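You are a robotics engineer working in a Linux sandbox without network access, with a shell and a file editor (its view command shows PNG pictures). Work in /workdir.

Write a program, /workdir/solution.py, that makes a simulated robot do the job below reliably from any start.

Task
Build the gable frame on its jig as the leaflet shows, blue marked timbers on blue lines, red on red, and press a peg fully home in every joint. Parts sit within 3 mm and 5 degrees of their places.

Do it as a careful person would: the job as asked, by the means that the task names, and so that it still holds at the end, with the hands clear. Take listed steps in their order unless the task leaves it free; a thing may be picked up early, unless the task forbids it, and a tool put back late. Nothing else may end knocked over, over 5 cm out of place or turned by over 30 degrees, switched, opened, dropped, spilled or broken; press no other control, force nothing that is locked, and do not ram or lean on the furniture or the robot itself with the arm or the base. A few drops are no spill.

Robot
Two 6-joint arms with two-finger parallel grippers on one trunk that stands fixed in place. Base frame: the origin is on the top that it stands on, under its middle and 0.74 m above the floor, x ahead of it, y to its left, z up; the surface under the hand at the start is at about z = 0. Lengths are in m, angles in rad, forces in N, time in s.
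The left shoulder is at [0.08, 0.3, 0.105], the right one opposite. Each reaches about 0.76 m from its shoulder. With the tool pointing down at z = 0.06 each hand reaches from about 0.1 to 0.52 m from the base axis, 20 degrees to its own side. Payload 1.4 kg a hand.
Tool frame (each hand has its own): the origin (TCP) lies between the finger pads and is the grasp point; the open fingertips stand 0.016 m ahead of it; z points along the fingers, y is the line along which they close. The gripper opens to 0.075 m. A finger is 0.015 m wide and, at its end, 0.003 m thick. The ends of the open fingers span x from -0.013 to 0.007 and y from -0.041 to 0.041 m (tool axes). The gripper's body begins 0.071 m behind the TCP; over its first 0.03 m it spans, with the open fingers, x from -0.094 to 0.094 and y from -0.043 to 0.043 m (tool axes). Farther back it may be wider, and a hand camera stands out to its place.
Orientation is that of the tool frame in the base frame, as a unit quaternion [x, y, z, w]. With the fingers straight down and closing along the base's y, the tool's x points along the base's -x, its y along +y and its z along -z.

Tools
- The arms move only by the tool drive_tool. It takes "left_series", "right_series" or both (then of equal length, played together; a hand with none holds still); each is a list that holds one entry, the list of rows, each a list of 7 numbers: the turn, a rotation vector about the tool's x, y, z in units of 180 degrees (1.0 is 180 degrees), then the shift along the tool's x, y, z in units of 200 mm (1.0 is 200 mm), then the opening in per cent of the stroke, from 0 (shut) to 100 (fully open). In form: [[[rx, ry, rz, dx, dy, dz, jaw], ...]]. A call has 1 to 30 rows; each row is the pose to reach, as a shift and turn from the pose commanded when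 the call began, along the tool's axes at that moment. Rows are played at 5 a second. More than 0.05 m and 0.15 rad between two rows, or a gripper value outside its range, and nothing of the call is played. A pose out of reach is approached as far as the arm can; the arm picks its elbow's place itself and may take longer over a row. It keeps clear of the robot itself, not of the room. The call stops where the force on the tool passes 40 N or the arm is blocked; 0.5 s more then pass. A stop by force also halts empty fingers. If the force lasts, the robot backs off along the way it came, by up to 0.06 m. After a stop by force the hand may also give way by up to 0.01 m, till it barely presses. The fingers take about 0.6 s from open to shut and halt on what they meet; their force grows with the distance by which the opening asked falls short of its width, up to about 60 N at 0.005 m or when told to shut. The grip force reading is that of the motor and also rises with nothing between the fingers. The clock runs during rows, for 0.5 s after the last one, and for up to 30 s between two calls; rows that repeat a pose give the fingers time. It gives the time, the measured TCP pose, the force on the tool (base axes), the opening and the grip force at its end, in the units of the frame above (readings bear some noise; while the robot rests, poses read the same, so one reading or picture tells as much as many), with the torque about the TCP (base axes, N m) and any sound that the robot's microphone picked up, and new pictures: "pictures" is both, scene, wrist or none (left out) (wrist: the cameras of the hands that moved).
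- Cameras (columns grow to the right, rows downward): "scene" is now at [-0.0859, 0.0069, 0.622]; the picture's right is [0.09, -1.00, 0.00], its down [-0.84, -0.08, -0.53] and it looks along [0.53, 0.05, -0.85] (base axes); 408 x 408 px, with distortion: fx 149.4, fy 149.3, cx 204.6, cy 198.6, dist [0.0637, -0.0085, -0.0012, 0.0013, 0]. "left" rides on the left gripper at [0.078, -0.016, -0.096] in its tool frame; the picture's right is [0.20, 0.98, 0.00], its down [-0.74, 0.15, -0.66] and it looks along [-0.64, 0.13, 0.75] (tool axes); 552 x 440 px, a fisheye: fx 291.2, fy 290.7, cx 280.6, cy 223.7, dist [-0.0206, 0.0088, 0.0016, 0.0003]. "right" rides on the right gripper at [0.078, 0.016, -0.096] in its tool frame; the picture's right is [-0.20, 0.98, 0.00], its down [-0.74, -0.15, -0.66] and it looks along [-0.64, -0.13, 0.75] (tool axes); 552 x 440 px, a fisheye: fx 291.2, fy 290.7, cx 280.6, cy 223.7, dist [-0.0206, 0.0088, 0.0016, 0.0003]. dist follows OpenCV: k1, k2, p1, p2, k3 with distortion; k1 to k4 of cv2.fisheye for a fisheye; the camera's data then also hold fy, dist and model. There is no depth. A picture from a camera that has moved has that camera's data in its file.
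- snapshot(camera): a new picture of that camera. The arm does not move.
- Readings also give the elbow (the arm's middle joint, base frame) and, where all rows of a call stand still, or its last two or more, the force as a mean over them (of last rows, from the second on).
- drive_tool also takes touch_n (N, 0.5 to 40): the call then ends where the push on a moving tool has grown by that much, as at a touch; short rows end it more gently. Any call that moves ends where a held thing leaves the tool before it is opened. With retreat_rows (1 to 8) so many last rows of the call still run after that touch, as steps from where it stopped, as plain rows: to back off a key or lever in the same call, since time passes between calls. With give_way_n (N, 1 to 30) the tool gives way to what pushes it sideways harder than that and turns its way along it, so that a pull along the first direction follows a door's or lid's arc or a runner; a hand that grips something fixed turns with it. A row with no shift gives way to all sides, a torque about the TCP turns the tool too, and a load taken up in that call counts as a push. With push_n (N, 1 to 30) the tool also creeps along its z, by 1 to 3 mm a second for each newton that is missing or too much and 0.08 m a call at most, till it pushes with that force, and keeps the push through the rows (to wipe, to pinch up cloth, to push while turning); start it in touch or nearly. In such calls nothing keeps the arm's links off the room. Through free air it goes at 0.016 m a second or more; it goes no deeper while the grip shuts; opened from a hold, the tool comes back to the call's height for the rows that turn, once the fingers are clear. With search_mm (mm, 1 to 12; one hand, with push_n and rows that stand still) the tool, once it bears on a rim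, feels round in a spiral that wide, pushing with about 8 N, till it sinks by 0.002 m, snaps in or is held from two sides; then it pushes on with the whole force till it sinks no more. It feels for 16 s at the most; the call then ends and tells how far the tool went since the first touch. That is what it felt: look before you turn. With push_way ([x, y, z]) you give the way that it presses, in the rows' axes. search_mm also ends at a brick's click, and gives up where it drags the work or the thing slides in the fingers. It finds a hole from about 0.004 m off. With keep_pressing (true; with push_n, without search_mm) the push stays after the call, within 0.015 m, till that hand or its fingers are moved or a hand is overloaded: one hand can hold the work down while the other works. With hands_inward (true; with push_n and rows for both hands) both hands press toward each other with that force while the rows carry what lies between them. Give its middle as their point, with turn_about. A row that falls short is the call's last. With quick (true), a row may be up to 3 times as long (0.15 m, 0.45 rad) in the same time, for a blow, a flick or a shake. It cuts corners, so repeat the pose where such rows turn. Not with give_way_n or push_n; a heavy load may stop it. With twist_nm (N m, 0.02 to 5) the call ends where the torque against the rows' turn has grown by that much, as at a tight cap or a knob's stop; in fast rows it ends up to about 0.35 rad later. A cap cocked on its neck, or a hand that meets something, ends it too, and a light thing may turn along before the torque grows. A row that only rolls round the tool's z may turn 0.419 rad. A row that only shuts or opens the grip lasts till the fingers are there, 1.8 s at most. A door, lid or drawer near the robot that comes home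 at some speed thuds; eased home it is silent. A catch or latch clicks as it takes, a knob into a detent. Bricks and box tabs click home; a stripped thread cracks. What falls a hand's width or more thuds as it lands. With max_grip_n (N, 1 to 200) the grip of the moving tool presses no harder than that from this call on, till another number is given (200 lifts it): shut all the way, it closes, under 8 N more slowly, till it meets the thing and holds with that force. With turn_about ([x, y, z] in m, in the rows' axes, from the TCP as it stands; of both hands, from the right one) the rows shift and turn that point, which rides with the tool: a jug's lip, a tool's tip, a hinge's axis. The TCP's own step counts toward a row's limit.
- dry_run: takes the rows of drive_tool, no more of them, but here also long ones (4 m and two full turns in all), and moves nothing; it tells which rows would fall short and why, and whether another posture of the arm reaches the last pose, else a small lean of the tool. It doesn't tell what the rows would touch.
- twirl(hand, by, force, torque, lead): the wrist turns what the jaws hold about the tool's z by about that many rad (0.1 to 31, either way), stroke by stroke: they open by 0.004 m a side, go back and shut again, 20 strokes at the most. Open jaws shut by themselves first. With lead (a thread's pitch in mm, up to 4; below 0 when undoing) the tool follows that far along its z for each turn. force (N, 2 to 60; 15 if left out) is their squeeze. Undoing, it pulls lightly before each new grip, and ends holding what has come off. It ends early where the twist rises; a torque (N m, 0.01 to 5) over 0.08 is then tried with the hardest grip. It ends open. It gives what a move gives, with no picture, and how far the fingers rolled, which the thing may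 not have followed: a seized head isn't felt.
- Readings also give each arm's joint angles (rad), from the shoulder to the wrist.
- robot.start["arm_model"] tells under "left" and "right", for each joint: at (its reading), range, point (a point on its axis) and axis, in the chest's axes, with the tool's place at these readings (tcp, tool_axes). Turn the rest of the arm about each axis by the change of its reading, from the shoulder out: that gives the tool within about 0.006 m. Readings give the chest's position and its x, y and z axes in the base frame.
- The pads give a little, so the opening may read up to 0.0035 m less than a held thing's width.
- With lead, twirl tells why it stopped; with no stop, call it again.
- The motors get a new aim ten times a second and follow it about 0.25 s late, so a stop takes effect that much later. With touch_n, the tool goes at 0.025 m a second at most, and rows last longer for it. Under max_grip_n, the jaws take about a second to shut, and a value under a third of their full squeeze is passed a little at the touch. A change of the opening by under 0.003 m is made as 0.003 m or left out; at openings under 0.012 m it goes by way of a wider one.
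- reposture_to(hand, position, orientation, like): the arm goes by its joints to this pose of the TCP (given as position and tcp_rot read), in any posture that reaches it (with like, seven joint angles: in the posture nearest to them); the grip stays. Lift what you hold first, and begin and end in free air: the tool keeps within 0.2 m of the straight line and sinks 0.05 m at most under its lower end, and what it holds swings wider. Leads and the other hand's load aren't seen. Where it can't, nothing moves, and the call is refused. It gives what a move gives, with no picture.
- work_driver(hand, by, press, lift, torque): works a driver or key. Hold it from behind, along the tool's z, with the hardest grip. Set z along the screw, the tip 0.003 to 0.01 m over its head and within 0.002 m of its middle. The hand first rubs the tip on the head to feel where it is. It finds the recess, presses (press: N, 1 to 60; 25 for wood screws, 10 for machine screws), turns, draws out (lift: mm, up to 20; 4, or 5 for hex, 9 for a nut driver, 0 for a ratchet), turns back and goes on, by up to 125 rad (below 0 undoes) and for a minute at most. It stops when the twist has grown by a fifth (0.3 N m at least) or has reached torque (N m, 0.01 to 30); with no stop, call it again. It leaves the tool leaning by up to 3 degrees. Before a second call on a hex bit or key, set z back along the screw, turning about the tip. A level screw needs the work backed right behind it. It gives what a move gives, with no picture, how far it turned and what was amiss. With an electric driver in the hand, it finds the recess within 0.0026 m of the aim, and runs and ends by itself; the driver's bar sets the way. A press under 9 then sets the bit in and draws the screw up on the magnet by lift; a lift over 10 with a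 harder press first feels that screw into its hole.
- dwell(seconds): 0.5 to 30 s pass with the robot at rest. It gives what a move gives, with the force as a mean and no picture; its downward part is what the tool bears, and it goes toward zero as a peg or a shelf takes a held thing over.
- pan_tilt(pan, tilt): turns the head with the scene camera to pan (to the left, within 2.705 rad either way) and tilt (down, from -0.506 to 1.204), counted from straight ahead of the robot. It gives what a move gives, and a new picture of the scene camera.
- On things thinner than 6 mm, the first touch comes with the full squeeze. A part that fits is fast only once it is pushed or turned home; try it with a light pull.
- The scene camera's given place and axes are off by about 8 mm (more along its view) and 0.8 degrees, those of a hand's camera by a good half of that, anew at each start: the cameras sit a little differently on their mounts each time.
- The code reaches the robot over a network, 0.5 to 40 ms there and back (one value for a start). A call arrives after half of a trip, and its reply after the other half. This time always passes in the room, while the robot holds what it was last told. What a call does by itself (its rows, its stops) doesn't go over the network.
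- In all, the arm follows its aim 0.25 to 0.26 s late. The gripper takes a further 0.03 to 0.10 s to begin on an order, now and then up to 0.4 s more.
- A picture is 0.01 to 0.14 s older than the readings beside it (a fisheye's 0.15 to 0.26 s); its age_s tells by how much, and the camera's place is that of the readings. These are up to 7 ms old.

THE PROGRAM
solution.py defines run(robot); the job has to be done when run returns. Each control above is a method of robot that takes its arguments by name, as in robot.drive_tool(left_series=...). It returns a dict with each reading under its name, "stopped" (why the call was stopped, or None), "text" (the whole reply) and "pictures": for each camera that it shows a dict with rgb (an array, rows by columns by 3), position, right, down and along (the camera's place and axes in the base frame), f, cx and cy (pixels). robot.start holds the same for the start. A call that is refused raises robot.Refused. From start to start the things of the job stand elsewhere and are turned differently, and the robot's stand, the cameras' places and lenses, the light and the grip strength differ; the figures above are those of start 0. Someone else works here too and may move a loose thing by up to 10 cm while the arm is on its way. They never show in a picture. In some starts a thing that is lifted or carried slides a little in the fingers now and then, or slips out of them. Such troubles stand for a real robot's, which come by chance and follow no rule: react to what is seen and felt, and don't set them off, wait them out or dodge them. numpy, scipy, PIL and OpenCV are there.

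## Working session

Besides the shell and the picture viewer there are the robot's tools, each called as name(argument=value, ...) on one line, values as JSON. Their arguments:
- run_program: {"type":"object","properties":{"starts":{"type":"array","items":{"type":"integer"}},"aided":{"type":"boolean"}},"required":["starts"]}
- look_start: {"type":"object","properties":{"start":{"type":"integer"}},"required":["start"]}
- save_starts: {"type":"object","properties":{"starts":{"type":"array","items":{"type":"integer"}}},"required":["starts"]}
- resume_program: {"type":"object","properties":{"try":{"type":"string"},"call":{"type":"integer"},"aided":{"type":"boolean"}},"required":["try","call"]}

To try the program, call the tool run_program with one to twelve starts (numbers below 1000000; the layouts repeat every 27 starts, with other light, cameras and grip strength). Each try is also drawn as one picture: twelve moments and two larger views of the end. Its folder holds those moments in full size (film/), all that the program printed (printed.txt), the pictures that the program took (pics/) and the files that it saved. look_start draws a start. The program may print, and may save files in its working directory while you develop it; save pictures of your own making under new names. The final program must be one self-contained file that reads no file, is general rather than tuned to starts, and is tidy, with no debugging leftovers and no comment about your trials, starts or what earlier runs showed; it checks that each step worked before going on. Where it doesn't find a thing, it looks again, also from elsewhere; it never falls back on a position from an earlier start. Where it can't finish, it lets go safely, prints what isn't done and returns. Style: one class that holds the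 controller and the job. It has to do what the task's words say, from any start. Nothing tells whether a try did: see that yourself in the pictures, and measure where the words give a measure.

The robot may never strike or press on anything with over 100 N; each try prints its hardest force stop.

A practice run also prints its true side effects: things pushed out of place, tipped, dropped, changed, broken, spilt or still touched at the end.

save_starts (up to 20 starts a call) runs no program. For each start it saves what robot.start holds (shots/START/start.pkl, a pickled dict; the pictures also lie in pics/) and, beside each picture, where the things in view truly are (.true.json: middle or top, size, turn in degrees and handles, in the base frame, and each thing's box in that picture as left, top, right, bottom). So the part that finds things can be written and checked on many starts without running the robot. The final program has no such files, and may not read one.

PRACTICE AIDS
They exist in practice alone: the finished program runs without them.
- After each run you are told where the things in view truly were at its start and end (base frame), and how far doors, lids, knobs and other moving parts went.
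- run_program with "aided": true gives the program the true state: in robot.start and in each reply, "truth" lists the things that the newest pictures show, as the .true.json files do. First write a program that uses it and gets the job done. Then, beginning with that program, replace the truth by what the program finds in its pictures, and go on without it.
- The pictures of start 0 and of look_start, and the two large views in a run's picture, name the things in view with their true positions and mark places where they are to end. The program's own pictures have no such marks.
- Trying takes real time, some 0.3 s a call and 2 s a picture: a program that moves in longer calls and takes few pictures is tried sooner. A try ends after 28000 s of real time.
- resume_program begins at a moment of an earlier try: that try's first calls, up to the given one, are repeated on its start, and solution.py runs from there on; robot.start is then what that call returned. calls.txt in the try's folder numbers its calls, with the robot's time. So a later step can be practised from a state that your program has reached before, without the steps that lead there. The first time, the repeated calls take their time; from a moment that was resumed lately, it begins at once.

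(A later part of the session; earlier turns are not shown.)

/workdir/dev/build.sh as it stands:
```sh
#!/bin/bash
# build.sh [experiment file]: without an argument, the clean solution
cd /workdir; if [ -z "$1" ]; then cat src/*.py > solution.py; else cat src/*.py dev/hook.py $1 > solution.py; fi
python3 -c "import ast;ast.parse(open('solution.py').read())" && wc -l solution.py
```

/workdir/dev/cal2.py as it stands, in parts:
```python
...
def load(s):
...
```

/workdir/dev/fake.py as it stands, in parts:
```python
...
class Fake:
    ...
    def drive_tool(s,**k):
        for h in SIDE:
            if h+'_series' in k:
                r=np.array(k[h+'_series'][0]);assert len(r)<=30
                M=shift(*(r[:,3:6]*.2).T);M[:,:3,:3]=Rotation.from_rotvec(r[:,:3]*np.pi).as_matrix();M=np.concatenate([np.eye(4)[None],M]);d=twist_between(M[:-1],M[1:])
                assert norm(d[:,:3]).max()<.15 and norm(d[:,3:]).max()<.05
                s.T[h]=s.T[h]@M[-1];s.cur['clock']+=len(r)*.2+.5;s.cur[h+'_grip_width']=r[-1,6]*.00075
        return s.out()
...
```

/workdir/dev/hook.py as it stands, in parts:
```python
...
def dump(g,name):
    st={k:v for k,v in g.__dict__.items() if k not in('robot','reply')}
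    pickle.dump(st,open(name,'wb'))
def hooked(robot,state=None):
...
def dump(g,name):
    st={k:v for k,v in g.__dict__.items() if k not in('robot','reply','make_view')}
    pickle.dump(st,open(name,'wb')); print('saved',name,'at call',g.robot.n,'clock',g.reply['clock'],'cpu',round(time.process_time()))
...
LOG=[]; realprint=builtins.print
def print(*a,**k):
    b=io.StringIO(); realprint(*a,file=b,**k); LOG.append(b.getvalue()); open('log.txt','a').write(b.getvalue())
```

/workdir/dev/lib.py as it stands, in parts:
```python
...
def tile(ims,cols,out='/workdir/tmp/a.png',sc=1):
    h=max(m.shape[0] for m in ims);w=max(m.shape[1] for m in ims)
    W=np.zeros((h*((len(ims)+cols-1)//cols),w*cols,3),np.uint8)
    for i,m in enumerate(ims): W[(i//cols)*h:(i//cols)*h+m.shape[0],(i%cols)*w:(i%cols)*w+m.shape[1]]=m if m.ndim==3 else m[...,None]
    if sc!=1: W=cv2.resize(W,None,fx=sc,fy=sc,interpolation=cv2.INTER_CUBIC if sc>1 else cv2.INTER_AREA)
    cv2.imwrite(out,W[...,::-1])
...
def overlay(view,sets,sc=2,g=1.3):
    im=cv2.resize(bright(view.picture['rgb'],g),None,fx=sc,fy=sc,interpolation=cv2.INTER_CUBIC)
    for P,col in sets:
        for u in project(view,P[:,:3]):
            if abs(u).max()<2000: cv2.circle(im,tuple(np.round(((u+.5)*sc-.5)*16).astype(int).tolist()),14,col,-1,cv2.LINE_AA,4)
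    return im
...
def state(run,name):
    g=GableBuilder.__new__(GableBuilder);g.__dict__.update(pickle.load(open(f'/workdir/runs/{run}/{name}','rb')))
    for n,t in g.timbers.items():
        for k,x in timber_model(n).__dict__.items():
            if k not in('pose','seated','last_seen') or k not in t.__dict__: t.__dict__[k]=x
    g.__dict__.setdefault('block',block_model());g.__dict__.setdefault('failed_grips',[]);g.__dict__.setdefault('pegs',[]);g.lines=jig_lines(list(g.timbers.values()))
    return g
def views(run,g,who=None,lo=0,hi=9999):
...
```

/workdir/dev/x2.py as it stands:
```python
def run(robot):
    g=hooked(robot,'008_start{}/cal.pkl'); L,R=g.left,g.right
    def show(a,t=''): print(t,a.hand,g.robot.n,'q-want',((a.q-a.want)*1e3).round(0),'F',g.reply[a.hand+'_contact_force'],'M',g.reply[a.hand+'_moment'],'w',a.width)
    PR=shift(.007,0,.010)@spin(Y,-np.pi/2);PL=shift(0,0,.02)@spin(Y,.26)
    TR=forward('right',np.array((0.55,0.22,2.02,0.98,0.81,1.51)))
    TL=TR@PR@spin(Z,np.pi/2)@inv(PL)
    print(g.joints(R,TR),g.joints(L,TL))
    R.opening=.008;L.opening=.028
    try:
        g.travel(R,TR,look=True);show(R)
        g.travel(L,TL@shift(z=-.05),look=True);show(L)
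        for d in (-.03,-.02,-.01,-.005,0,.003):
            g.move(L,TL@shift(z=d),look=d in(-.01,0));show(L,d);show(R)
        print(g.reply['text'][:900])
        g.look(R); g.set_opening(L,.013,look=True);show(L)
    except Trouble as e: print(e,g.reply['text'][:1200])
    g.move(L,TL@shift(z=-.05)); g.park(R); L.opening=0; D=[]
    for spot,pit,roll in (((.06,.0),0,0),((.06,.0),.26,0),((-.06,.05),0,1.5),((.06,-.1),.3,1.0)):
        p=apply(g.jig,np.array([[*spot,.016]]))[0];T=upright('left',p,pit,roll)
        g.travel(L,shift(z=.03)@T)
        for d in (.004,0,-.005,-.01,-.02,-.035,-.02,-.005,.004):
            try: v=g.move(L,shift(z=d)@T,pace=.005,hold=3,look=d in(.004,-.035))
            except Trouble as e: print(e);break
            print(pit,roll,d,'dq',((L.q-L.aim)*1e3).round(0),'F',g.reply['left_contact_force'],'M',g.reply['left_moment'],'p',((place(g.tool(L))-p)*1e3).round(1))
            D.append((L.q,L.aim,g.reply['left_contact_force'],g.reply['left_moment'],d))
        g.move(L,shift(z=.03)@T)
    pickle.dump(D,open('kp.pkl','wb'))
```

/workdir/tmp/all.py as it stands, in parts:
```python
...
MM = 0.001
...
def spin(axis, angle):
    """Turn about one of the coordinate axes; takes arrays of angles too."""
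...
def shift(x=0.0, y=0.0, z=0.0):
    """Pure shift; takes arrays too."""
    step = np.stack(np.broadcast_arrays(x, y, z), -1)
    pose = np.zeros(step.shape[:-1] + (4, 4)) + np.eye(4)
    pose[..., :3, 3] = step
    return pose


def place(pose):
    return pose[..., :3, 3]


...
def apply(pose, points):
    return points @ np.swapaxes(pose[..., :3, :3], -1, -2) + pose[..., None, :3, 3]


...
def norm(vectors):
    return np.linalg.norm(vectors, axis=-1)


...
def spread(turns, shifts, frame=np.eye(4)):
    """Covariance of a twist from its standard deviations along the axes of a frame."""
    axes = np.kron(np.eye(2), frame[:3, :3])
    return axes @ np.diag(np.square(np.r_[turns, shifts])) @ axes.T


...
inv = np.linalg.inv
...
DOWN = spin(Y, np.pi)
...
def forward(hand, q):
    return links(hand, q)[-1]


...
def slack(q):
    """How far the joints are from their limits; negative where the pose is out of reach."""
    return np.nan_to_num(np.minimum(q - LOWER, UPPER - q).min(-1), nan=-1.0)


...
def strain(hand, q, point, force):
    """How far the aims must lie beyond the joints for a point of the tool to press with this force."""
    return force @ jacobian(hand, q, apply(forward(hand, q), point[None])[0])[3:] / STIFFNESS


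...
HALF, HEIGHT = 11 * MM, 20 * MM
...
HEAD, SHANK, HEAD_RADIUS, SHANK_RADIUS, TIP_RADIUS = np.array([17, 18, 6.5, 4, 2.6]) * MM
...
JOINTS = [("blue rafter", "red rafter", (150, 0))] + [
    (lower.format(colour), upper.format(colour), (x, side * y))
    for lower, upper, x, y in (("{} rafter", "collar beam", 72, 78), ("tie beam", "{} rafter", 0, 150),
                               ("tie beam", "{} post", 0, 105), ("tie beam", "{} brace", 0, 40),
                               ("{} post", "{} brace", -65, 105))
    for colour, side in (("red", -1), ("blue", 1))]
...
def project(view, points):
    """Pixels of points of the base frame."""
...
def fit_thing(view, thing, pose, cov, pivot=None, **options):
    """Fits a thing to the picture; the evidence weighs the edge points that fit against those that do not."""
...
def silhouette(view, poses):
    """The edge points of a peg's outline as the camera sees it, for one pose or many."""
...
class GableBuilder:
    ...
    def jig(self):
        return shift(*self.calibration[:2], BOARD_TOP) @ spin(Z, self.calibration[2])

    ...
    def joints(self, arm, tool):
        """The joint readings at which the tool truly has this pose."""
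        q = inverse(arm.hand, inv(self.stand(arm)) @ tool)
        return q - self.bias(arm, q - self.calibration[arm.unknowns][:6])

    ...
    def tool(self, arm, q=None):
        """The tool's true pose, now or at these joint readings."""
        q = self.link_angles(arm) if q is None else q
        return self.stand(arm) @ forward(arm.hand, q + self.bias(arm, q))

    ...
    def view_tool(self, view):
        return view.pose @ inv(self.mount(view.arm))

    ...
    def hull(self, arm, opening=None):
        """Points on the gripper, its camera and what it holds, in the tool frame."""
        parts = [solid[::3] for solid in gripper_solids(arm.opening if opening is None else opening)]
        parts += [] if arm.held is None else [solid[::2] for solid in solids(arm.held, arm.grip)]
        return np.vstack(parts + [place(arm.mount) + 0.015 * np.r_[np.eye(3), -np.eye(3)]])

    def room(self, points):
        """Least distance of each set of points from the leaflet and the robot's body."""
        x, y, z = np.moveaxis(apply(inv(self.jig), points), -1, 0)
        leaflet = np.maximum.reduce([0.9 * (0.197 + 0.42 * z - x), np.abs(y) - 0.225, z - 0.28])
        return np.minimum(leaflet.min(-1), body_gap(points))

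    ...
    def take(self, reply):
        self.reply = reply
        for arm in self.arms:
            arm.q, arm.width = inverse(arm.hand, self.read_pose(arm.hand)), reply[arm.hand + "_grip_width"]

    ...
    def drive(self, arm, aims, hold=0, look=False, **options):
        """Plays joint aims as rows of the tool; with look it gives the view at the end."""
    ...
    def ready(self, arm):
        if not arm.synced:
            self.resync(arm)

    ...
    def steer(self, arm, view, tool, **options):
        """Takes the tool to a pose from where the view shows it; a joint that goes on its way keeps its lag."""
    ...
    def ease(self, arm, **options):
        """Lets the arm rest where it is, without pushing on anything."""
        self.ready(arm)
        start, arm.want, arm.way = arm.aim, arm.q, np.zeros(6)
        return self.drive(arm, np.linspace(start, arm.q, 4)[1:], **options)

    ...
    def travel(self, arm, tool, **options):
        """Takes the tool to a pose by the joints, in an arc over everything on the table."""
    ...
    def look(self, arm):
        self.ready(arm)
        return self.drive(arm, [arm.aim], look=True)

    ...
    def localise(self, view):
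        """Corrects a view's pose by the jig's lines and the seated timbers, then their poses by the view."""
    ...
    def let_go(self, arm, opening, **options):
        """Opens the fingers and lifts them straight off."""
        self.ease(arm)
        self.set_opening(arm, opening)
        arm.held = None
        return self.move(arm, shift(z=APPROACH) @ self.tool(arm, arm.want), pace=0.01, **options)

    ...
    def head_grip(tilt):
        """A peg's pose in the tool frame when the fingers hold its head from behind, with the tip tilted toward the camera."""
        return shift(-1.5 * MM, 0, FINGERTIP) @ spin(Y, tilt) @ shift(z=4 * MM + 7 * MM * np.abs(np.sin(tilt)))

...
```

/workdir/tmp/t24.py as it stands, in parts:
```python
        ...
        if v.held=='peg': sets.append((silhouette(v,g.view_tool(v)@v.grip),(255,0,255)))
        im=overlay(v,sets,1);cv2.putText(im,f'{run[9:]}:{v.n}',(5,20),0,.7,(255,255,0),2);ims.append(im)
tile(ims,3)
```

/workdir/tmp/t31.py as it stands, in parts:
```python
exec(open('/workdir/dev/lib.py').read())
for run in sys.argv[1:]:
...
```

View /workdir/tmp/a.png

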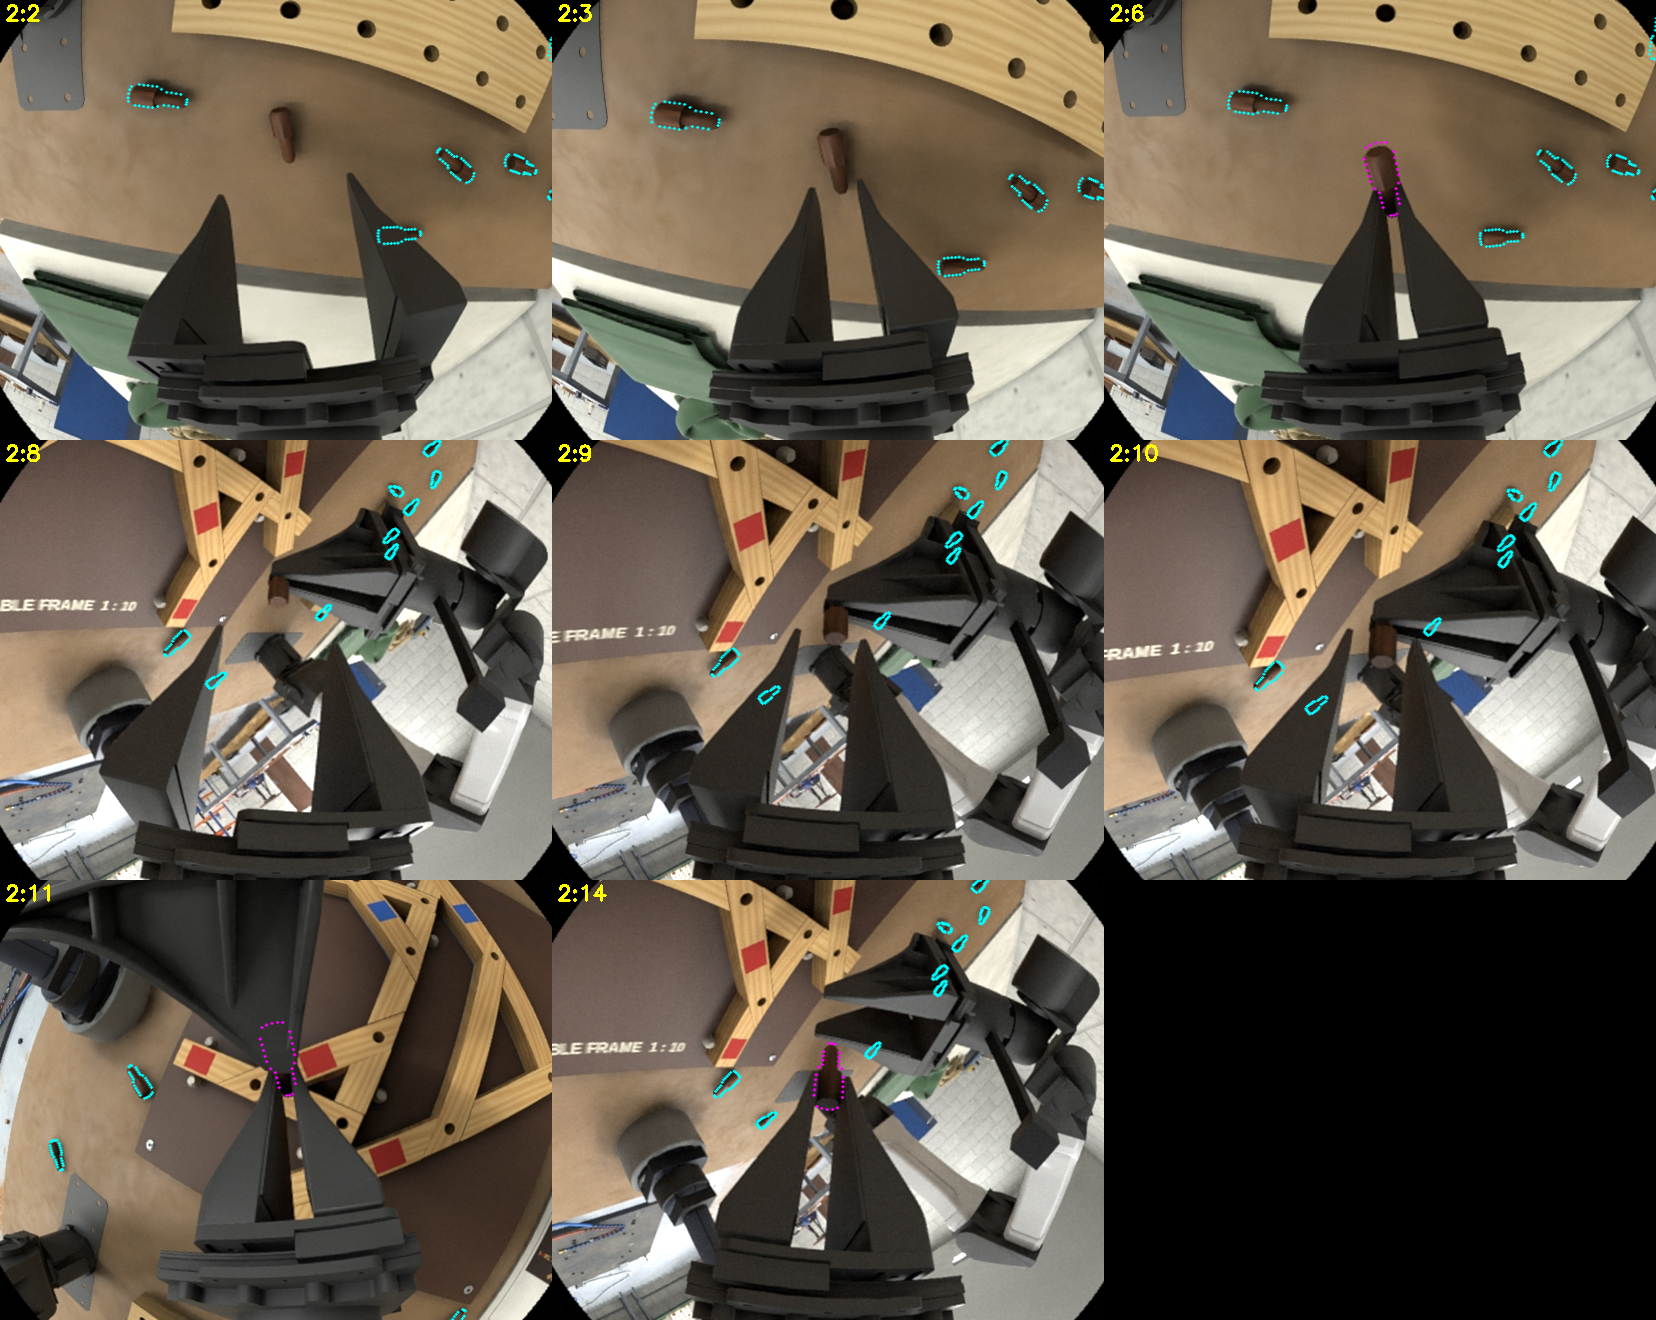

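```bash
cd /workdir; cat > tmp/t32.py <<'E'
exec(open('/workdir/dev/lib.py').read())
# zoomed crops round the fingertips: run:state:ns
ims=[]
for spec in sys.argv[1:]:
    run,name,ns=spec.split(':');g=state(run,name+'.pkl')
    for n in map(int,ns.split(',')):
      for v in views(run,g,None,n,n):
        sets=[]
        if v.held=='peg': sets.append((silhouette(v,g.view_tool(v)@v.grip),(255,0,255)))
        im=overlay(v,sets,4,1.8);c=(project(v,place(g.view_tool(v)@shift(z=.022)))*4).astype(int)
        im=im[c[1]-220:c[1]+220,c[0]-200:c[0]+200].copy()
        cv2.putText(im,f'{run[9:]}:{v.n}',(5,20),0,.7,(255,255,0),2);ims.append(im)
tile(ims,4)
E
python3 tmp/t32.py 017_start2:handed:6,9,10,14 018_start5:handed:6,9,10,14
```

```text
(no output)
```

View /workdir/tmp/a.png

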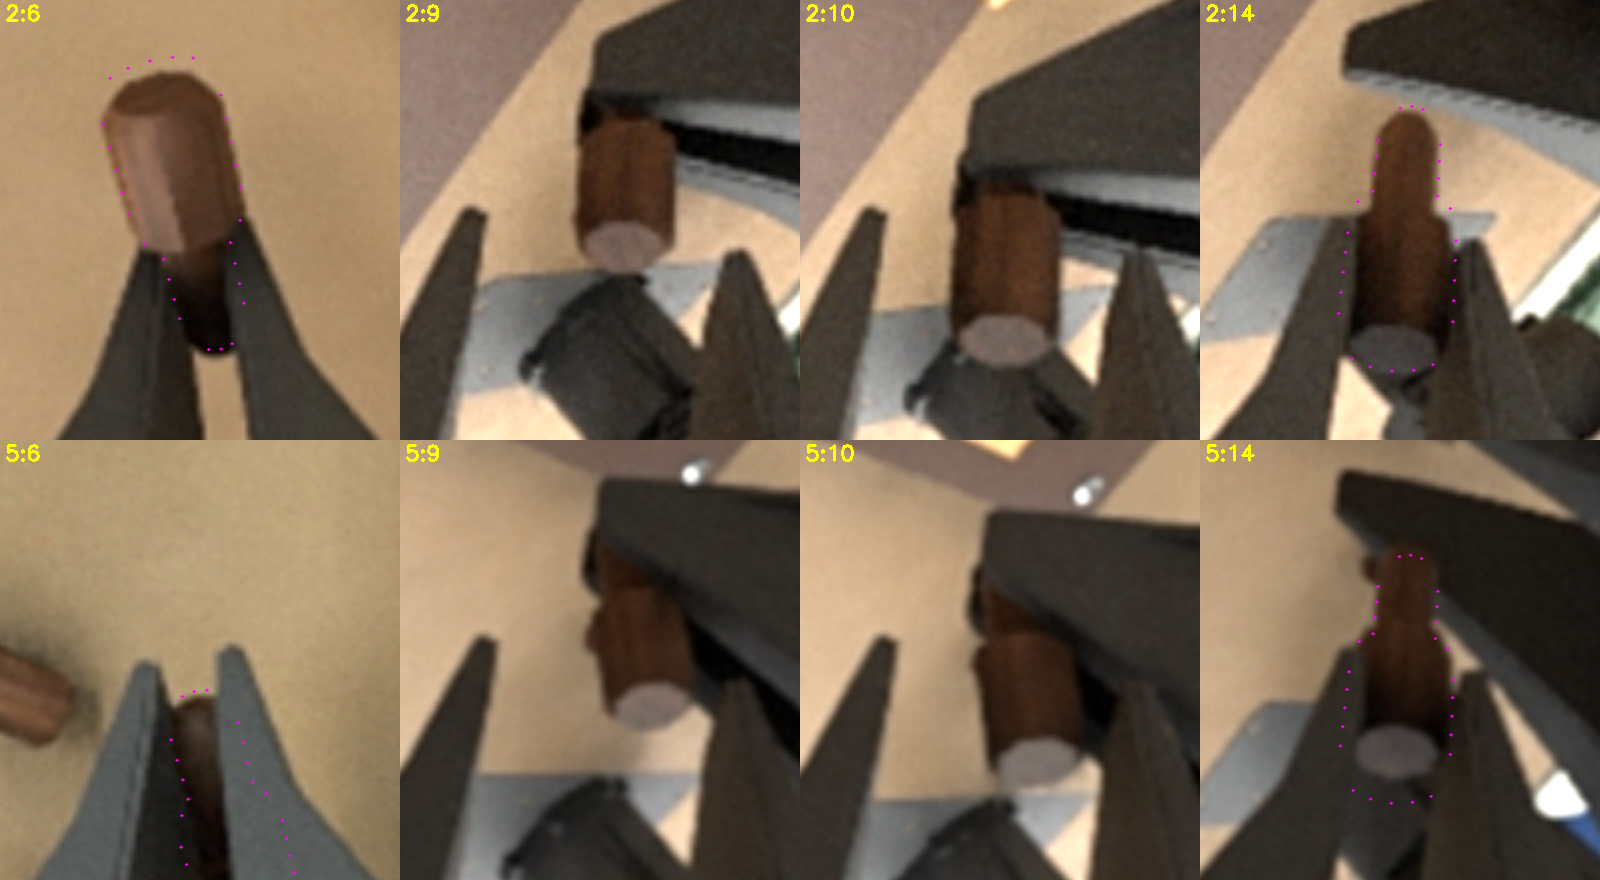

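```bash
cd /workdir; tail -2 runs/017_start2/calls.txt; tail -1 runs/018_start5/calls.txt; python3 - <<'E'
import json
d=json.load(open('shots/11/pics/000_right.true.json'))
print([t for t in d['things'] if 'peg' in t['name']][:2], d.keys())
E
cat > tmp/t33.py <<'E'
exec(open('/workdir/dev/lib.py').read())
# which (tilt, azimuth) reach each joint with the left (or right) arm
for run in ['008_start%d'%s for s in (0,2,3,4,5,6,7,8,11,12,13)]:
    g=state(run,'survey.pkl');out=[]
    for arm in g.arms:
      row=[]
      for lo,up,at in JOINTS:
        hole=g.jig@shift(at[0]*MM,at[1]*MM,HEIGHT)
        best=None
        for tilt in (0.26,0.4,0.55,0.7,0.85):
            T=hole@spin(Z,np.arange(0,6.28,.1))@DOWN@inv(g.head_grip(tilt))
            s=np.minimum(slack(g.joints(arm,T)),slack(g.joints(arm,shift(z=.06)@T)))
            s=np.where(g.room(apply(T,g.hull(arm,.013)))>.005,s,-1)
            if s.max()>.1: best=tilt;break
        row.append(best)
      out.append(row)
    print(run,place(g.jig)[:2],out[0],out[1])
E
python3 tmp/t33.py
```

```text
170 483.9 s drive_tool
171 487.3 s drive_tool
253 663.9 s drive_tool
[{'name': 'oak peg', 'centre': [0.168, -0.107, 0.007], 'size': [0.013, 0.013, 0.035], 'yaw': 104.0, 'tilt': 90, 'foot_top_z': [0.0, 0.013], 'box': [597, 132, 602, 144]}, {'name': 'oak peg', 'centre': [0.17, -0.253, 0.007], 'size': [0.013, 0.013, 0.035], 'yaw': 111.0, 'tilt': 90, 'foot_top_z': [0.0, 0.013], 'box': [531, 110, 563, 142]}] dict_keys(['time_s', 'things'])
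008_start0 [0.359 0.085] [0.4, 0.26, 0.26, 0.26, 0.26, 0.26, 0.26, 0.26, 0.26, 0.26, 0.26] [0.7, 0.4, 0.7, 0.26, 0.85, 0.26, 0.7, 0.26, 0.4, 0.26, 0.55]
008_start2 [0.262 0.083] [0.26, 0.26, 0.26, 0.26, 0.26, 0.26, 0.26, 0.26, 0.26, 0.26, 0.26] [0.55, 0.26, 0.55, 0.26, 0.7, 0.26, 0.55, 0.26, 0.26, 0.26, 0.4]
008_start3 [0.313 0.076] [0.26, 0.26, 0.26, 0.26, 0.26, 0.26, 0.26, 0.26, 0.26, 0.26, 0.26] [0.55, 0.26, 0.55, 0.26, 0.7, 0.26, 0.55, 0.26, 0.4, 0.26, 0.4]
008_start4 [0.359 0.079] [0.4, 0.26, 0.26, 0.26, 0.26, 0.26, 0.26, 0.26, 0.26, 0.26, 0.26] [0.7, 0.26, 0.7, 0.26, 0.7, 0.26, 0.7, 0.26, 0.4, 0.26, 0.55]
008_start5 [0.369 0.023] [0.55, 0.55, 0.26, 0.55, 0.26, 0.4, 0.26, 0.26, 0.26, 0.26, 0.26] [0.55, 0.26, 0.55, 0.26, 0.7, 0.26, 0.55, 0.26, 0.26, 0.26, 0.4]
008_start6 [0.364 0.082] [0.4, 0.26, 0.26, 0.26, 0.26, 0.26, 0.26, 0.26, 0.26, 0.26, 0.26] [0.7, 0.4, 0.7, 0.26, 0.85, 0.26, 0.7, 0.26, 0.4, 0.26, 0.55]
008_start7 [0.379 0.082] [0.4, 0.4, 0.26, 0.4, 0.26, 0.26, 0.26, 0.26, 0.26, 0.26, 0.26] [0.7, 0.4, 0.7, 0.26, 0.85, 0.26, 0.7, 0.26, 0.55, 0.26, 0.55]
008_start8 [0.364 0.086] [0.4, 0.26, 0.26, 0.26, 0.26, 0.26, 0.26, 0.26, 0.26, 0.26, 0.26] [0.7, 0.4, 0.7, 0.26, 0.85, 0.26, 0.7, 0.26, 0.55, 0.26, 0.55]
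008_start11 [0.372 0.023] [0.55, 0.4, 0.26, 0.55, 0.26, 0.4, 0.26, 0.26, 0.26, 0.26, 0.26] [0.55, 0.26, 0.55, 0.26, 0.55, 0.26, 0.55, 0.26, 0.26, 0.26, 0.4]
008_start12 [0.362 0.085] [0.4, 0.26, 0.26, 0.26, 0.26, 0.26, 0.26, 0.26, 0.26, 0.26, 0.26] [0.7, 0.4, 0.7, 0.26, 0.85, 0.26, 0.7, 0.26, 0.4, 0.26, 0.55]
008_start13 [0.364 0.08 ] [0.4, 0.26, 0.26, 0.26, 0.26, 0.26, 0.26, 0.26, 0.26, 0.26, 0.26] [0.7, 0.4, 0.7, 0.26, 0.85, 0.26, 0.7, 0.26, 0.4, 0.26, 0.55]
```

```bash
cd /workdir; cat > dev/x7.py <<'E'
def pegtruth(g,near):
    ts=[t for t in g.reply.get('truth',[]) if 'peg' in t['name'] and 'block' not in t['name']]
    if not ts: return None
    t=min(ts,key=lambda t:norm(np.array(t['centre'])-near)); return t['centre'],t.get('tilt'),t.get('yaw')
def run(robot):
    s=int(os.getcwd().split('start')[1].split('_')[0])
    g=hooked(robot,{2:'017',5:'018'}[s]+'_start{}/handed.pkl'); g.take(robot.start)
    arm=g.left; lower,upper,_=JOINTS[6]; t=g.timbers[upper]
    def hole(): return shift(*apply(t.pose,t.holes)[t.mates.index(lower)])
    tools=hole()@spin(Z,np.arange(0,6.28,.1))@DOWN@inv(arm.grip)
    q=g.joints(arm,tools); i=np.where(slack(q)>.1,abs(q[:,4])+abs(q[:,5]),9).argmin(); phi=i*.1; print(q[i])
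    def goal(lift): return shift(z=lift+SHANK)@hole()@spin(Z,phi)@DOWN@inv(arm.grip)
    tip=lambda: apply(arm.grip,np.array([[0,0,SHANK]]))[0]
    def report(tag,view):
        g.localise(view); tool=g.view_tool(view)
        fit=fit_thing(view,arm.held,tool@arm.grip,spread([.01,.1,.01],[2*MM,.5*MM,2*MM],tool),radii=(8,4,2.5,2.5))
        p=tool@arm.grip
        print(tag,g.robot.n,'tip-hole',(apply(tool,tip()[None])[0]-place(hole()))*1e3,'fit',round(fit.share,2),fit.count,'fit tip',(place(fit.pose@shift(z=SHANK))-place(hole()))*1e3,fit.pose[:3,2],pegtruth(g,place(p)),g.reply['left_contact_force'])
        return fit
    try:
        view=g.travel(arm,goal(.04),look=True); report('hover',view)
        view=g.steer(arm,view,goal(.012),pace=.008,look=True); fit=report('12',view)
        arm.grip=inv(g.view_tool(view))@fit.pose
        view=g.steer(arm,view,goal(.004),pace=.005,look=True); report('4',view)
        view=g.steer(arm,view,goal(.004),pace=.005,look=True); report('4',view)
        dump(g,'over.pkl')
        view=g.steer(arm,view,goal(-.005),pace=.003,look=True); report('-5',view)
        view=g.steer(arm,view,goal(-.012),pace=.003,look=True); report('-12',view)
        dump(g,'in.pkl')
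    except (Trouble,robot.Refused) as e: print('TROUBLE',e)
    realprint(''.join(LOG))
E
dev/build.sh dev/x7.py
```

```text
1694 solution.py
```

resume_program(try="017_start2", call=171, aided=true)

```text
start 2: the program ran to its end; ended at 504 s after 6 calls; force stops 0; side effects: frame peg is still touched; picture: runs/019_start2/film.png
truly, at the start (base frame, m): tie beam middle [0.358, 0.317, 0.01], turned 1.0 degrees; collar beam middle [0.255, 0.578, 0.01], turned 79.0 degrees; blue marked post middle [0.123, 0.514, 0.01], turned 12.0 degrees; blue marked brace middle [0.235, -0.211, 0.01], turned 0.0 degrees; blue marked rafter middle [0.275, -0.17, 0.01], turned 0.0 degrees; red marked post middle [0.406, -0.214, 0.01], turned -4.0 degrees; red marked brace middle [0.476, 0.465, 0.01], turned 18.0 degrees; red marked rafter middle [0.239, 0.4, 0.01], turned -14.0 degrees; oak peg middle [0.456, -0.154, 0.007], turned 91.0 degrees; oak peg middle [-0.004, -0.198, 0.007], turned -41.0 degrees; oak peg middle [0.502, -0.373, 0.007], turned -125.0 degrees; oak peg middle [0.085, -0.066, 0.007], turned 155.0 degrees; oak peg middle [0.425, -0.373, 0.007], turned 2.0 degrees; oak peg middle [0.504, -0.267, 0.007], turned -10.0 degrees; oak peg middle [0.355, -0.392, 0.007], turned 163.0 degrees; oak peg middle [0.233, -0.402, 0.007], turned -68.0 degrees
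truly, at the end (base frame, m): tie beam middle [0.269, 0.081, 0.022], turned -90.0 degrees; collar beam middle [0.34, 0.081, 0.022], turned -90.0 degrees; blue marked post middle [0.207, 0.185, 0.022], turned 1.0 degrees; blue marked brace middle [0.236, 0.153, 0.022], turned -44.0 degrees; blue marked rafter middle [0.331, 0.168, 0.022], turned -45.0 degrees; red marked post middle [0.206, -0.024, 0.022], turned 0.0 degrees; red marked brace middle [0.236, 0.008, 0.022], turned 45.0 degrees; red marked rafter middle [0.331, -0.007, 0.022], turned 45.0 degrees; oak peg middle [0.456, -0.154, 0.007], turned 91.0 degrees; oak peg middle [-0.004, -0.198, 0.007], turned -41.0 degrees; oak peg middle [0.155, -0.387, 0.007], turned -5.0 degrees; oak peg middle [0.502, -0.373, 0.007], turned -125.0 degrees; oak peg middle [0.085, -0.066, 0.007], turned 155.0 degrees; oak peg middle [0.425, -0.373, 0.007], turned 2.0 degrees; oak peg middle [0.504, -0.267, 0.007], turned -10.0 degrees; oak peg middle [0.355, -0.392, 0.007], turned 163.0 degrees
[-0.527 -0.234  2.281  0.784 -0.003 -0.057]
hover 1 tip-hole [-0.527 -1.259 38.744] fit 0.79 11 fit tip [ 0.717 -2.237 38.531] [ 0.025 -0.013 -1.   ] ([0.085, -0.066, 0.007], 90, 155.0) [-2.4, 0.5, -1.0]
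12 2 tip-hole [-0.496  0.228  9.406] fit 0.64 9 fit tip [ 1.113 -0.921  9.242] [ 0.049 -0.028 -0.998] ([0.085, -0.066, 0.007], 90, 155.0) [0.1, -0.4, 1.1]
4 3 tip-hole [0.012 0.037 3.844] fit 0.67 10 fit tip [-0.4    0.102  3.352] [-0.013  0.003 -1.   ] ([0.085, -0.066, 0.007], 90, 155.0) [-2.0, 1.4, -1.4]
4 4 tip-hole [-0.638 -0.022  3.532] fit 0.6 9 fit tip [-1.44   0.269  3.005] [-0.033  0.014 -0.999] ([0.085, -0.066, 0.007], 90, 155.0) [-1.5, 1.7, -2.0]
saved over.pkl at call 4 clock 499.4 cpu 3
-5 5 tip-hole [-0.112  0.431 -3.38 ] fit 0.86 12 fit tip [ 0.247  0.307 -3.746] [ 0.009  0.003 -1.   ] ([0.085, -0.066, 0.007], 90, 155.0) [0.8, 0.9, 5.1]
-12 6 tip-hole [-0.043  0.38  -3.367] fit 0.93 14 fit tip [ 0.484  0.3   -3.831] [ 0.035 -0.01  -0.999] ([0.085, -0.066, 0.007], 90, 155.0) [1.4, 0.7, 12.7]
saved in.pkl at call 6 clock 503.6 cpu 4
```

resume_program(try="018_start5", call=253, aided=true)

```text
start 5: the program ran to its end; ended at 680 s after 6 calls; force stops 0; side effects: frame peg is still touched; picture: runs/020_start5/film.png
truly, at the start (base frame, m): tie beam middle [0.366, 0.273, 0.01], turned -1.0 degrees; collar beam middle [0.296, 0.436, 0.01], turned -4.0 degrees; blue marked post middle [0.459, 0.533, 0.01], turned -26.0 degrees; blue marked brace middle [0.286, -0.284, 0.01], turned 1.0 degrees; blue marked rafter middle [0.369, -0.23, 0.01], turned -1.0 degrees; red marked post middle [0.465, -0.275, 0.01], turned 0.0 degrees; red marked brace middle [0.575, 0.394, 0.01], turned -13.0 degrees; red marked rafter middle [0.354, 0.33, 0.01], turned -4.0 degrees; oak peg middle [0.636, -0.271, 0.007], turned 82.0 degrees; oak peg middle [0.168, -0.408, 0.007], turned -118.0 degrees; oak peg middle [0.158, -0.304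, 0.007], turned 76.0 degrees; oak peg middle [0.169, -0.21, 0.007], turned -67.0 degrees; oak peg middle [0.117, -0.051, 0.007], turned -73.0 degrees; oak peg middle [0.47, -0.444, 0.007], turned 47.0 degrees; oak peg middle [0.441, -0.187, 0.007], turned -168.0 degrees; oak peg middle [0.348, -0.483, 0.007], turned -123.0 degrees
truly, at the end (base frame, m): tie beam middle [0.369, 0.03, 0.022], turned -90.0 degrees; collar beam middle [0.44, 0.031, 0.022], turned -90.0 degrees; blue marked post middle [0.308, 0.135, 0.022], turned 0.0 degrees; blue marked brace middle [0.336, 0.103, 0.022], turned -45.0 degrees; blue marked rafter middle [0.432, 0.118, 0.022], turned -45.0 degrees; red marked post middle [0.307, -0.075, 0.022], turned 0.0 degrees; red marked brace middle [0.336, -0.043, 0.022], turned 45.0 degrees; red marked rafter middle [0.431, -0.057, 0.022], turned 45.0 degrees; oak peg middle [0.636, -0.271, 0.007], turned 82.0 degrees; oak peg middle [0.168, -0.408, 0.007], turned -118.0 degrees; oak peg middle [0.158, -0.304, 0.007], turned 76.0 degrees; oak peg middle [0.169, -0.21, 0.007], turned -67.0 degrees; oak peg middle [0.117, -0.051, 0.007], turned -73.0 degrees; oak peg middle [0.47, -0.444, 0.007], turned 47.0 degrees; oak peg middle [0.441, -0.187, 0.007], turned -168.0 degrees; oak peg middle [0.348, -0.483, 0.007], turned -123.0 degrees
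[-0.482  0.29   1.766  0.89   0.02  -0.01 ]
hover 1 tip-hole [-1.559 -2.591 39.025] fit 0.62 8 fit tip [-2.687 -2.398 38.919] [-0.066  0.03  -0.997] ([0.117, -0.051, 0.007], 90, -73.0) [-3.7, 1.7, -1.7]
12 2 tip-hole [-0.741  1.992  9.92 ] fit 0.54 7 fit tip [-1.652  2.113  9.388] [-0.054  0.03  -0.998] ([0.117, -0.051, 0.007], 90, -73.0) [0.0, -0.3, 1.1]
4 3 tip-hole [0.409 0.122 3.013] fit 0.43 6 fit tip [-0.266  0.436  2.642] [-0.034  0.015 -0.999] ([0.117, -0.051, 0.007], 90, -73.0) [4.9, -3.1, 1.1]
4 4 tip-hole [-1.108  1.674  3.212] fit 0.5 7 fit tip [-1.221  1.659  2.875] [-0.012  0.005 -1.   ] ([0.117, -0.051, 0.007], 90, -73.0) [2.3, 0.5, -0.4]
saved over.pkl at call 4 clock 676.0 cpu 3
-5 5 tip-hole [-1.412  0.777 -2.422] fit 0.45 5 fit tip [ 0.855 -0.285 -0.938] [ 0.053 -0.028 -0.998] ([0.117, -0.051, 0.007], 90, -73.0) [0.1, 1.0, 3.2]
-12 6 tip-hole [-1.191  0.505 -6.823] fit 0.23 3 fit tip [-1.513  0.958 -6.824] [-0.001  0.002 -1.   ] ([0.117, -0.051, 0.007], 90, -73.0) [-0.2, 0.8, 6.6]
saved in.pkl at call 6 clock 680.2 cpu 3
```

```bash
cd /workdir; python3 tmp/t32.py 019_start2:in:2,4,5,6 020_start5:in:2,4,5,6
```

```text
(no output)
```

View /workdir/tmp/a.png

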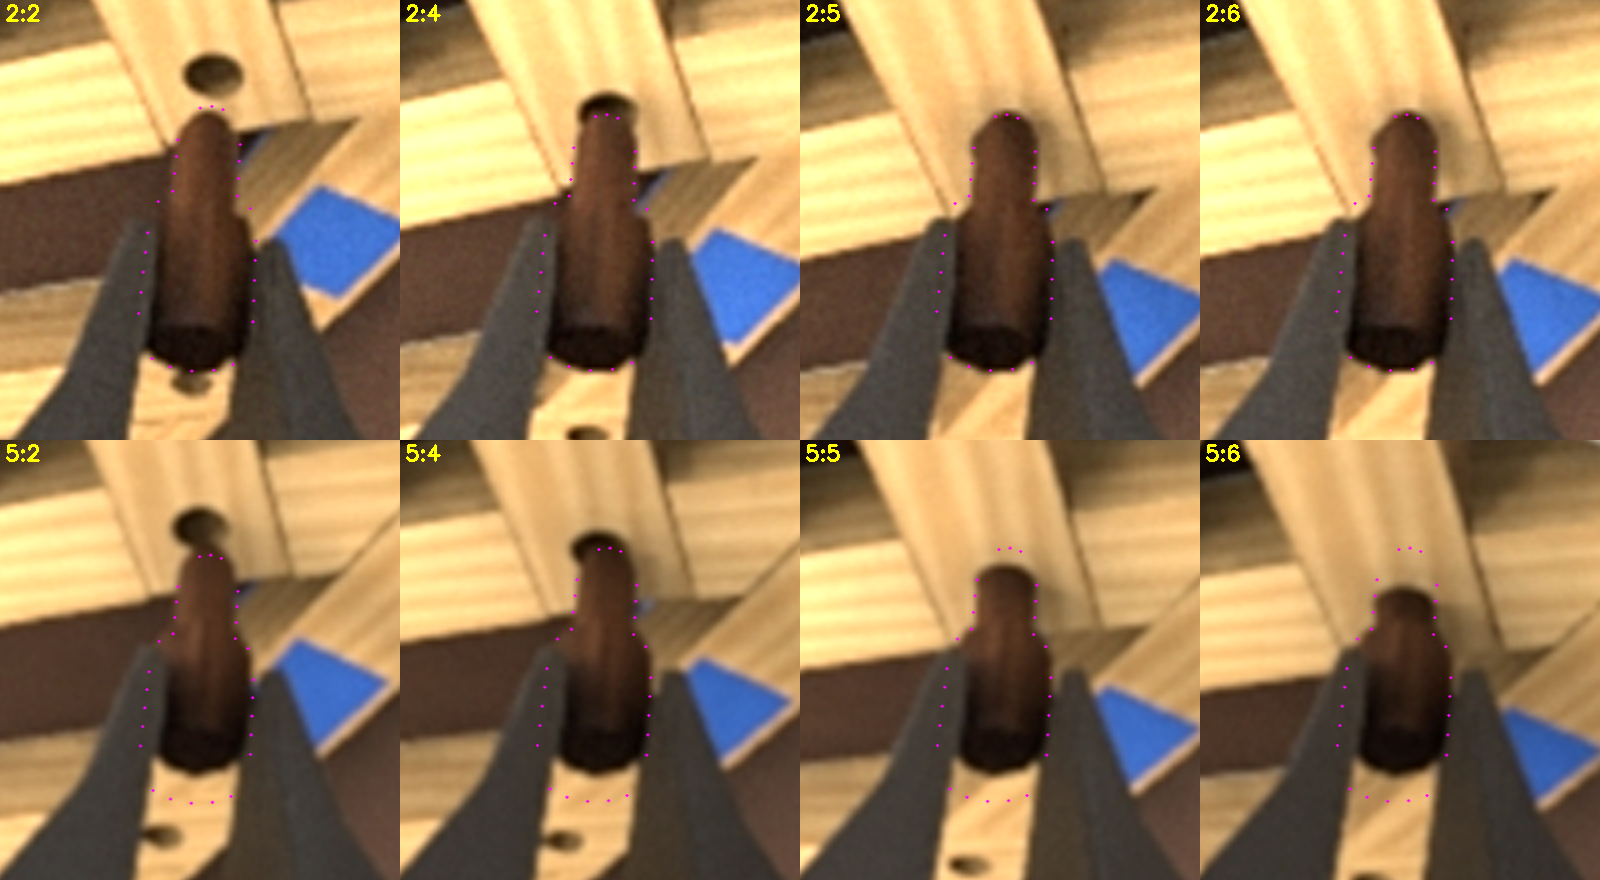

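```bash
cd /workdir; tail -qn1 runs/019_start2/calls.txt runs/020_start5/calls.txt; cat > dev/x8.py <<'E'
def run(robot):
    s=int(os.getcwd().split('start')[1].split('_')[0])
    g=hooked(robot,{2:'019',5:'020'}[s]+'_start{}/in.pkl'); g.take(robot.start)
    arm=g.left; lower,upper,_=JOINTS[6]; t=g.timbers[upper]
    def hole(): return shift(*apply(t.pose,t.holes)[t.mates.index(lower)])
    tip=lambda: apply(arm.grip,np.array([[0,0,SHANK]]))[0]
    def report(tag,view):
        g.localise(view); tool=g.view_tool(view)
        print(tag,g.robot.n,'tip-hole',(apply(tool,tip()[None])[0]-place(hole()))*1e3,(tool@arm.grip)[:3,2],g.reply['left_contact_force'],arm.width,[l[:150] for l in g.reply['text'].split('\n') if any(w in l.lower() for w in('sound','search','sank','felt','touch'))])
    def press(force):
        g.ready(arm); q=arm.q; arm.want=q; arm.way=np.zeros(6)
        return g.drive(arm,np.linspace(arm.aim,q+strain(arm.hand,q,tip(),np.array([0,0,-force])),5)[1:],hold=2,look=True)
    try:
        if s==2:
            report('ease',g.ease(arm,look=True))
            way=forward('left',arm.aim)[2,:3]*-1
            r=g.robot.drive_tool(left_series=[[[0,0,0,0,0,0,0]]*5],push_n=8,search_mm=6,push_way=way.tolist(),pictures='none'); g.take(r); arm.synced=False
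            print(r['stopped'],r['text'][:500])
            report('search',g.look(arm))
        for f in (8,12,16,20,25,30,35): report(f,press(f))
        dump(g,'pressed.pkl')
        g.let_go(arm,.03,look=True)
    except (Trouble,robot.Refused) as e: print('TROUBLE',e)
    realprint(''.join(LOG))
E
dev/build.sh dev/x8.py
```

```text
177 503.6 s drive_tool
259 680.2 s drive_tool
1687 solution.py
```

resume_program(try="019_start2", call=177)

```text
start 2: the program ran to its end; ended at 538 s after 9 calls; force stops 0; side effects: frame peg is still touched; picture: runs/021_start2/film.png
truly, at the start (base frame, m): tie beam middle [0.358, 0.317, 0.01], turned 1.0 degrees; collar beam middle [0.255, 0.578, 0.01], turned 79.0 degrees; blue marked post middle [0.123, 0.514, 0.01], turned 12.0 degrees; blue marked brace middle [0.235, -0.211, 0.01], turned 0.0 degrees; blue marked rafter middle [0.275, -0.17, 0.01], turned 0.0 degrees; red marked post middle [0.406, -0.214, 0.01], turned -4.0 degrees; red marked brace middle [0.476, 0.465, 0.01], turned 18.0 degrees; red marked rafter middle [0.239, 0.4, 0.01], turned -14.0 degrees; oak peg middle [0.456, -0.154, 0.007], turned 91.0 degrees; oak peg middle [-0.004, -0.198, 0.007], turned -41.0 degrees; oak peg middle [0.502, -0.373, 0.007], turned -125.0 degrees; oak peg middle [0.085, -0.066, 0.007], turned 155.0 degrees; oak peg middle [0.425, -0.373, 0.007], turned 2.0 degrees; oak peg middle [0.504, -0.267, 0.007], turned -10.0 degrees; oak peg middle [0.355, -0.392, 0.007], turned 163.0 degrees; oak peg middle [0.233, -0.402, 0.007], turned -68.0 degrees
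truly, at the end (base frame, m): tie beam middle [0.269, 0.08, 0.022], turned -90.0 degrees; collar beam middle [0.34, 0.081, 0.022], turned -90.0 degrees; blue marked post middle [0.207, 0.186, 0.022], turned 0.0 degrees; blue marked brace middle [0.237, 0.153, 0.022], turned -45.0 degrees; blue marked rafter middle [0.332, 0.168, 0.022], turned -45.0 degrees; red marked post middle [0.206, -0.024, 0.022], turned 0.0 degrees; red marked brace middle [0.236, 0.008, 0.022], turned 45.0 degrees; red marked rafter middle [0.331, -0.007, 0.022], turned 45.0 degrees; oak peg middle [0.456, -0.154, 0.007], turned 91.0 degrees; oak peg middle [-0.004, -0.198, 0.007], turned -41.0 degrees; oak peg middle [0.155, -0.387, 0.007], turned -5.0 degrees; oak peg middle [0.502, -0.373, 0.007], turned -125.0 degrees; oak peg middle [0.085, -0.066, 0.007], turned 155.0 degrees; oak peg middle [0.425, -0.373, 0.007], turned 2.0 degrees; oak peg middle [0.504, -0.267, 0.007], turned -10.0 degrees; oak peg middle [0.355, -0.392, 0.007], turned 163.0 degrees
ease 1 tip-hole [ 0.016  0.304 -3.223] [ 0.007  0.003 -1.   ] [1.4, 0.6, 1.5] 0.0118 []
None clock: 525.1
left_position: [0.2608, 0.1819, 0.0744]
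left_tcp_rot: [0.229, 0.96, -0.05, 0.152]
left_contact_force: [0.4, -1.9, 9.4]
left_mean force: [-1.0, 0.73, 10.68]
left_moment: [0.08, 0.09, 0.1]
left_grip_width: 0.0118
left_grip_force: 57.8
left_joint angles: [0.515, -0.267, 0.0, 2.25, 0.838, 1.559, 0.047]
left_elbow: [0.0169, 0.324, 0.36]
right_position: [0.329, -0.3932, 0.1275]
right_tcp_rot: [0.175, 0.982, -0.005, 0.068]
right_contact_force: [0.9, 0.7, -0.4]
right_mean force: [0.77, 0.33
search 4 tip-hole [ 1.215 -0.359 -2.711] [ 0.066 -0.041 -0.997] [-0.3, -0.2, 1.1] 0.0118 []
8 5 tip-hole [ 1.18  -0.283 -2.827] [ 0.066 -0.041 -0.997] [1.5, -1.3, 7.7] 0.0118 []
12 6 tip-hole [ 1.172 -0.25  -2.916] [ 0.066 -0.041 -0.997] [-0.2, 0.6, 10.7] 0.0118 []
16 7 tip-hole [ 1.142 -0.239 -2.949] [ 0.066 -0.041 -0.997] [1.7, -0.1, 14.9] 0.0118 []
20 8 tip-hole [ 1.138 -0.251 -3.005] [ 0.065 -0.041 -0.997] [0.5, 0.1, 19.0] 0.0118 []
TROUBLE the jig is not where it was
```

resume_program(try="020_start5", call=259)

```text
start 5: the program ran to its end; ended at 695 s after 6 calls; force stops 0; side effects: frame peg is still touched; picture: runs/022_start5/film.png
truly, at the start (base frame, m): tie beam middle [0.366, 0.273, 0.01], turned -1.0 degrees; collar beam middle [0.296, 0.436, 0.01], turned -4.0 degrees; blue marked post middle [0.459, 0.533, 0.01], turned -26.0 degrees; blue marked brace middle [0.286, -0.284, 0.01], turned 1.0 degrees; blue marked rafter middle [0.369, -0.23, 0.01], turned -1.0 degrees; red marked post middle [0.465, -0.275, 0.01], turned 0.0 degrees; red marked brace middle [0.575, 0.394, 0.01], turned -13.0 degrees; red marked rafter middle [0.354, 0.33, 0.01], turned -4.0 degrees; oak peg middle [0.636, -0.271, 0.007], turned 82.0 degrees; oak peg middle [0.168, -0.408, 0.007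], turned -118.0 degrees; oak peg middle [0.158, -0.304, 0.007], turned 76.0 degrees; oak peg middle [0.169, -0.21, 0.007], turned -67.0 degrees; oak peg middle [0.117, -0.051, 0.007], turned -73.0 degrees; oak peg middle [0.47, -0.444, 0.007], turned 47.0 degrees; oak peg middle [0.441, -0.187, 0.007], turned -168.0 degrees; oak peg middle [0.348, -0.483, 0.007], turned -123.0 degrees
truly, at the end (base frame, m): tie beam middle [0.369, 0.03, 0.022], turned -90.0 degrees; collar beam middle [0.441, 0.031, 0.022], turned -90.0 degrees; blue marked post middle [0.308, 0.135, 0.022], turned 0.0 degrees; blue marked brace middle [0.337, 0.103, 0.022], turned -45.0 degrees; blue marked rafter middle [0.432, 0.118, 0.022], turned -45.0 degrees; red marked post middle [0.307, -0.075, 0.022], turned 0.0 degrees; red marked brace middle [0.336, -0.043, 0.022], turned 45.0 degrees; red marked rafter middle [0.431, -0.058, 0.022], turned 45.0 degrees; oak peg middle [0.636, -0.271, 0.007], turned 82.0 degrees; oak peg middle [0.168, -0.408, 0.007], turned -118.0 degrees; oak peg middle [0.158, -0.304, 0.007], turned 76.0 degrees; oak peg middle [0.169, -0.21, 0.007], turned -67.0 degrees; oak peg middle [0.117, -0.051, 0.007], turned -73.0 degrees; oak peg middle [0.47, -0.444, 0.007], turned 47.0 degrees; oak peg middle [0.441, -0.187, 0.007], turned -168.0 degrees; oak peg middle [0.348, -0.483, 0.007], turned -123.0 degrees
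8 1 tip-hole [-1.142  0.497 -8.573] [ 0.005 -0.002 -1.   ] [-0.2, -0.8, 6.2] 0.0112 []
12 2 tip-hole [-1.176  0.515 -9.188] [ 0.005 -0.002 -1.   ] [-1.5, 0.3, 10.5] 0.0112 []
16 3 tip-hole [-1.05   0.538 -9.342] [ 0.006 -0.002 -1.   ] [-1.5, 0.9, 14.7] 0.0112 []
20 4 tip-hole [ -0.67    0.203 -11.148] [ 0.008 -0.003 -1.   ] [-0.6, 1.5, 17.7] 0.011 []
25 5 tip-hole [ -0.633   0.092 -16.964] [ 0.005 -0.002 -1.   ] [-1.0, 1.0, 20.7] 0.011 []
TROUBLE the jig is not where it was
```

```bash
cd /workdir; cp runs/019_start2/in.pkl runs/021_start2/; cp runs/020_start5/in.pkl runs/022_start5/; python3 tmp/t32.py 021_start2:in:1,4,8,9 022_start5:in:1,3,5,6; cat runs/021_start2/printed.txt | head -5; ls runs/021_start2
```

```text
ease 1 tip-hole [ 0.016  0.304 -3.223] [ 0.007  0.003 -1.   ] [1.4, 0.6, 1.5] 0.0118 []
None clock: 525.1
left_position: [0.2608, 0.1819, 0.0744]
left_tcp_rot: [0.229, 0.96, -0.05, 0.152]
left_contact_force: [0.4, -1.9, 9.4]
calls.txt
film
film.png
in.pkl
log.txt
pics
printed.txt
solution.py
v
```

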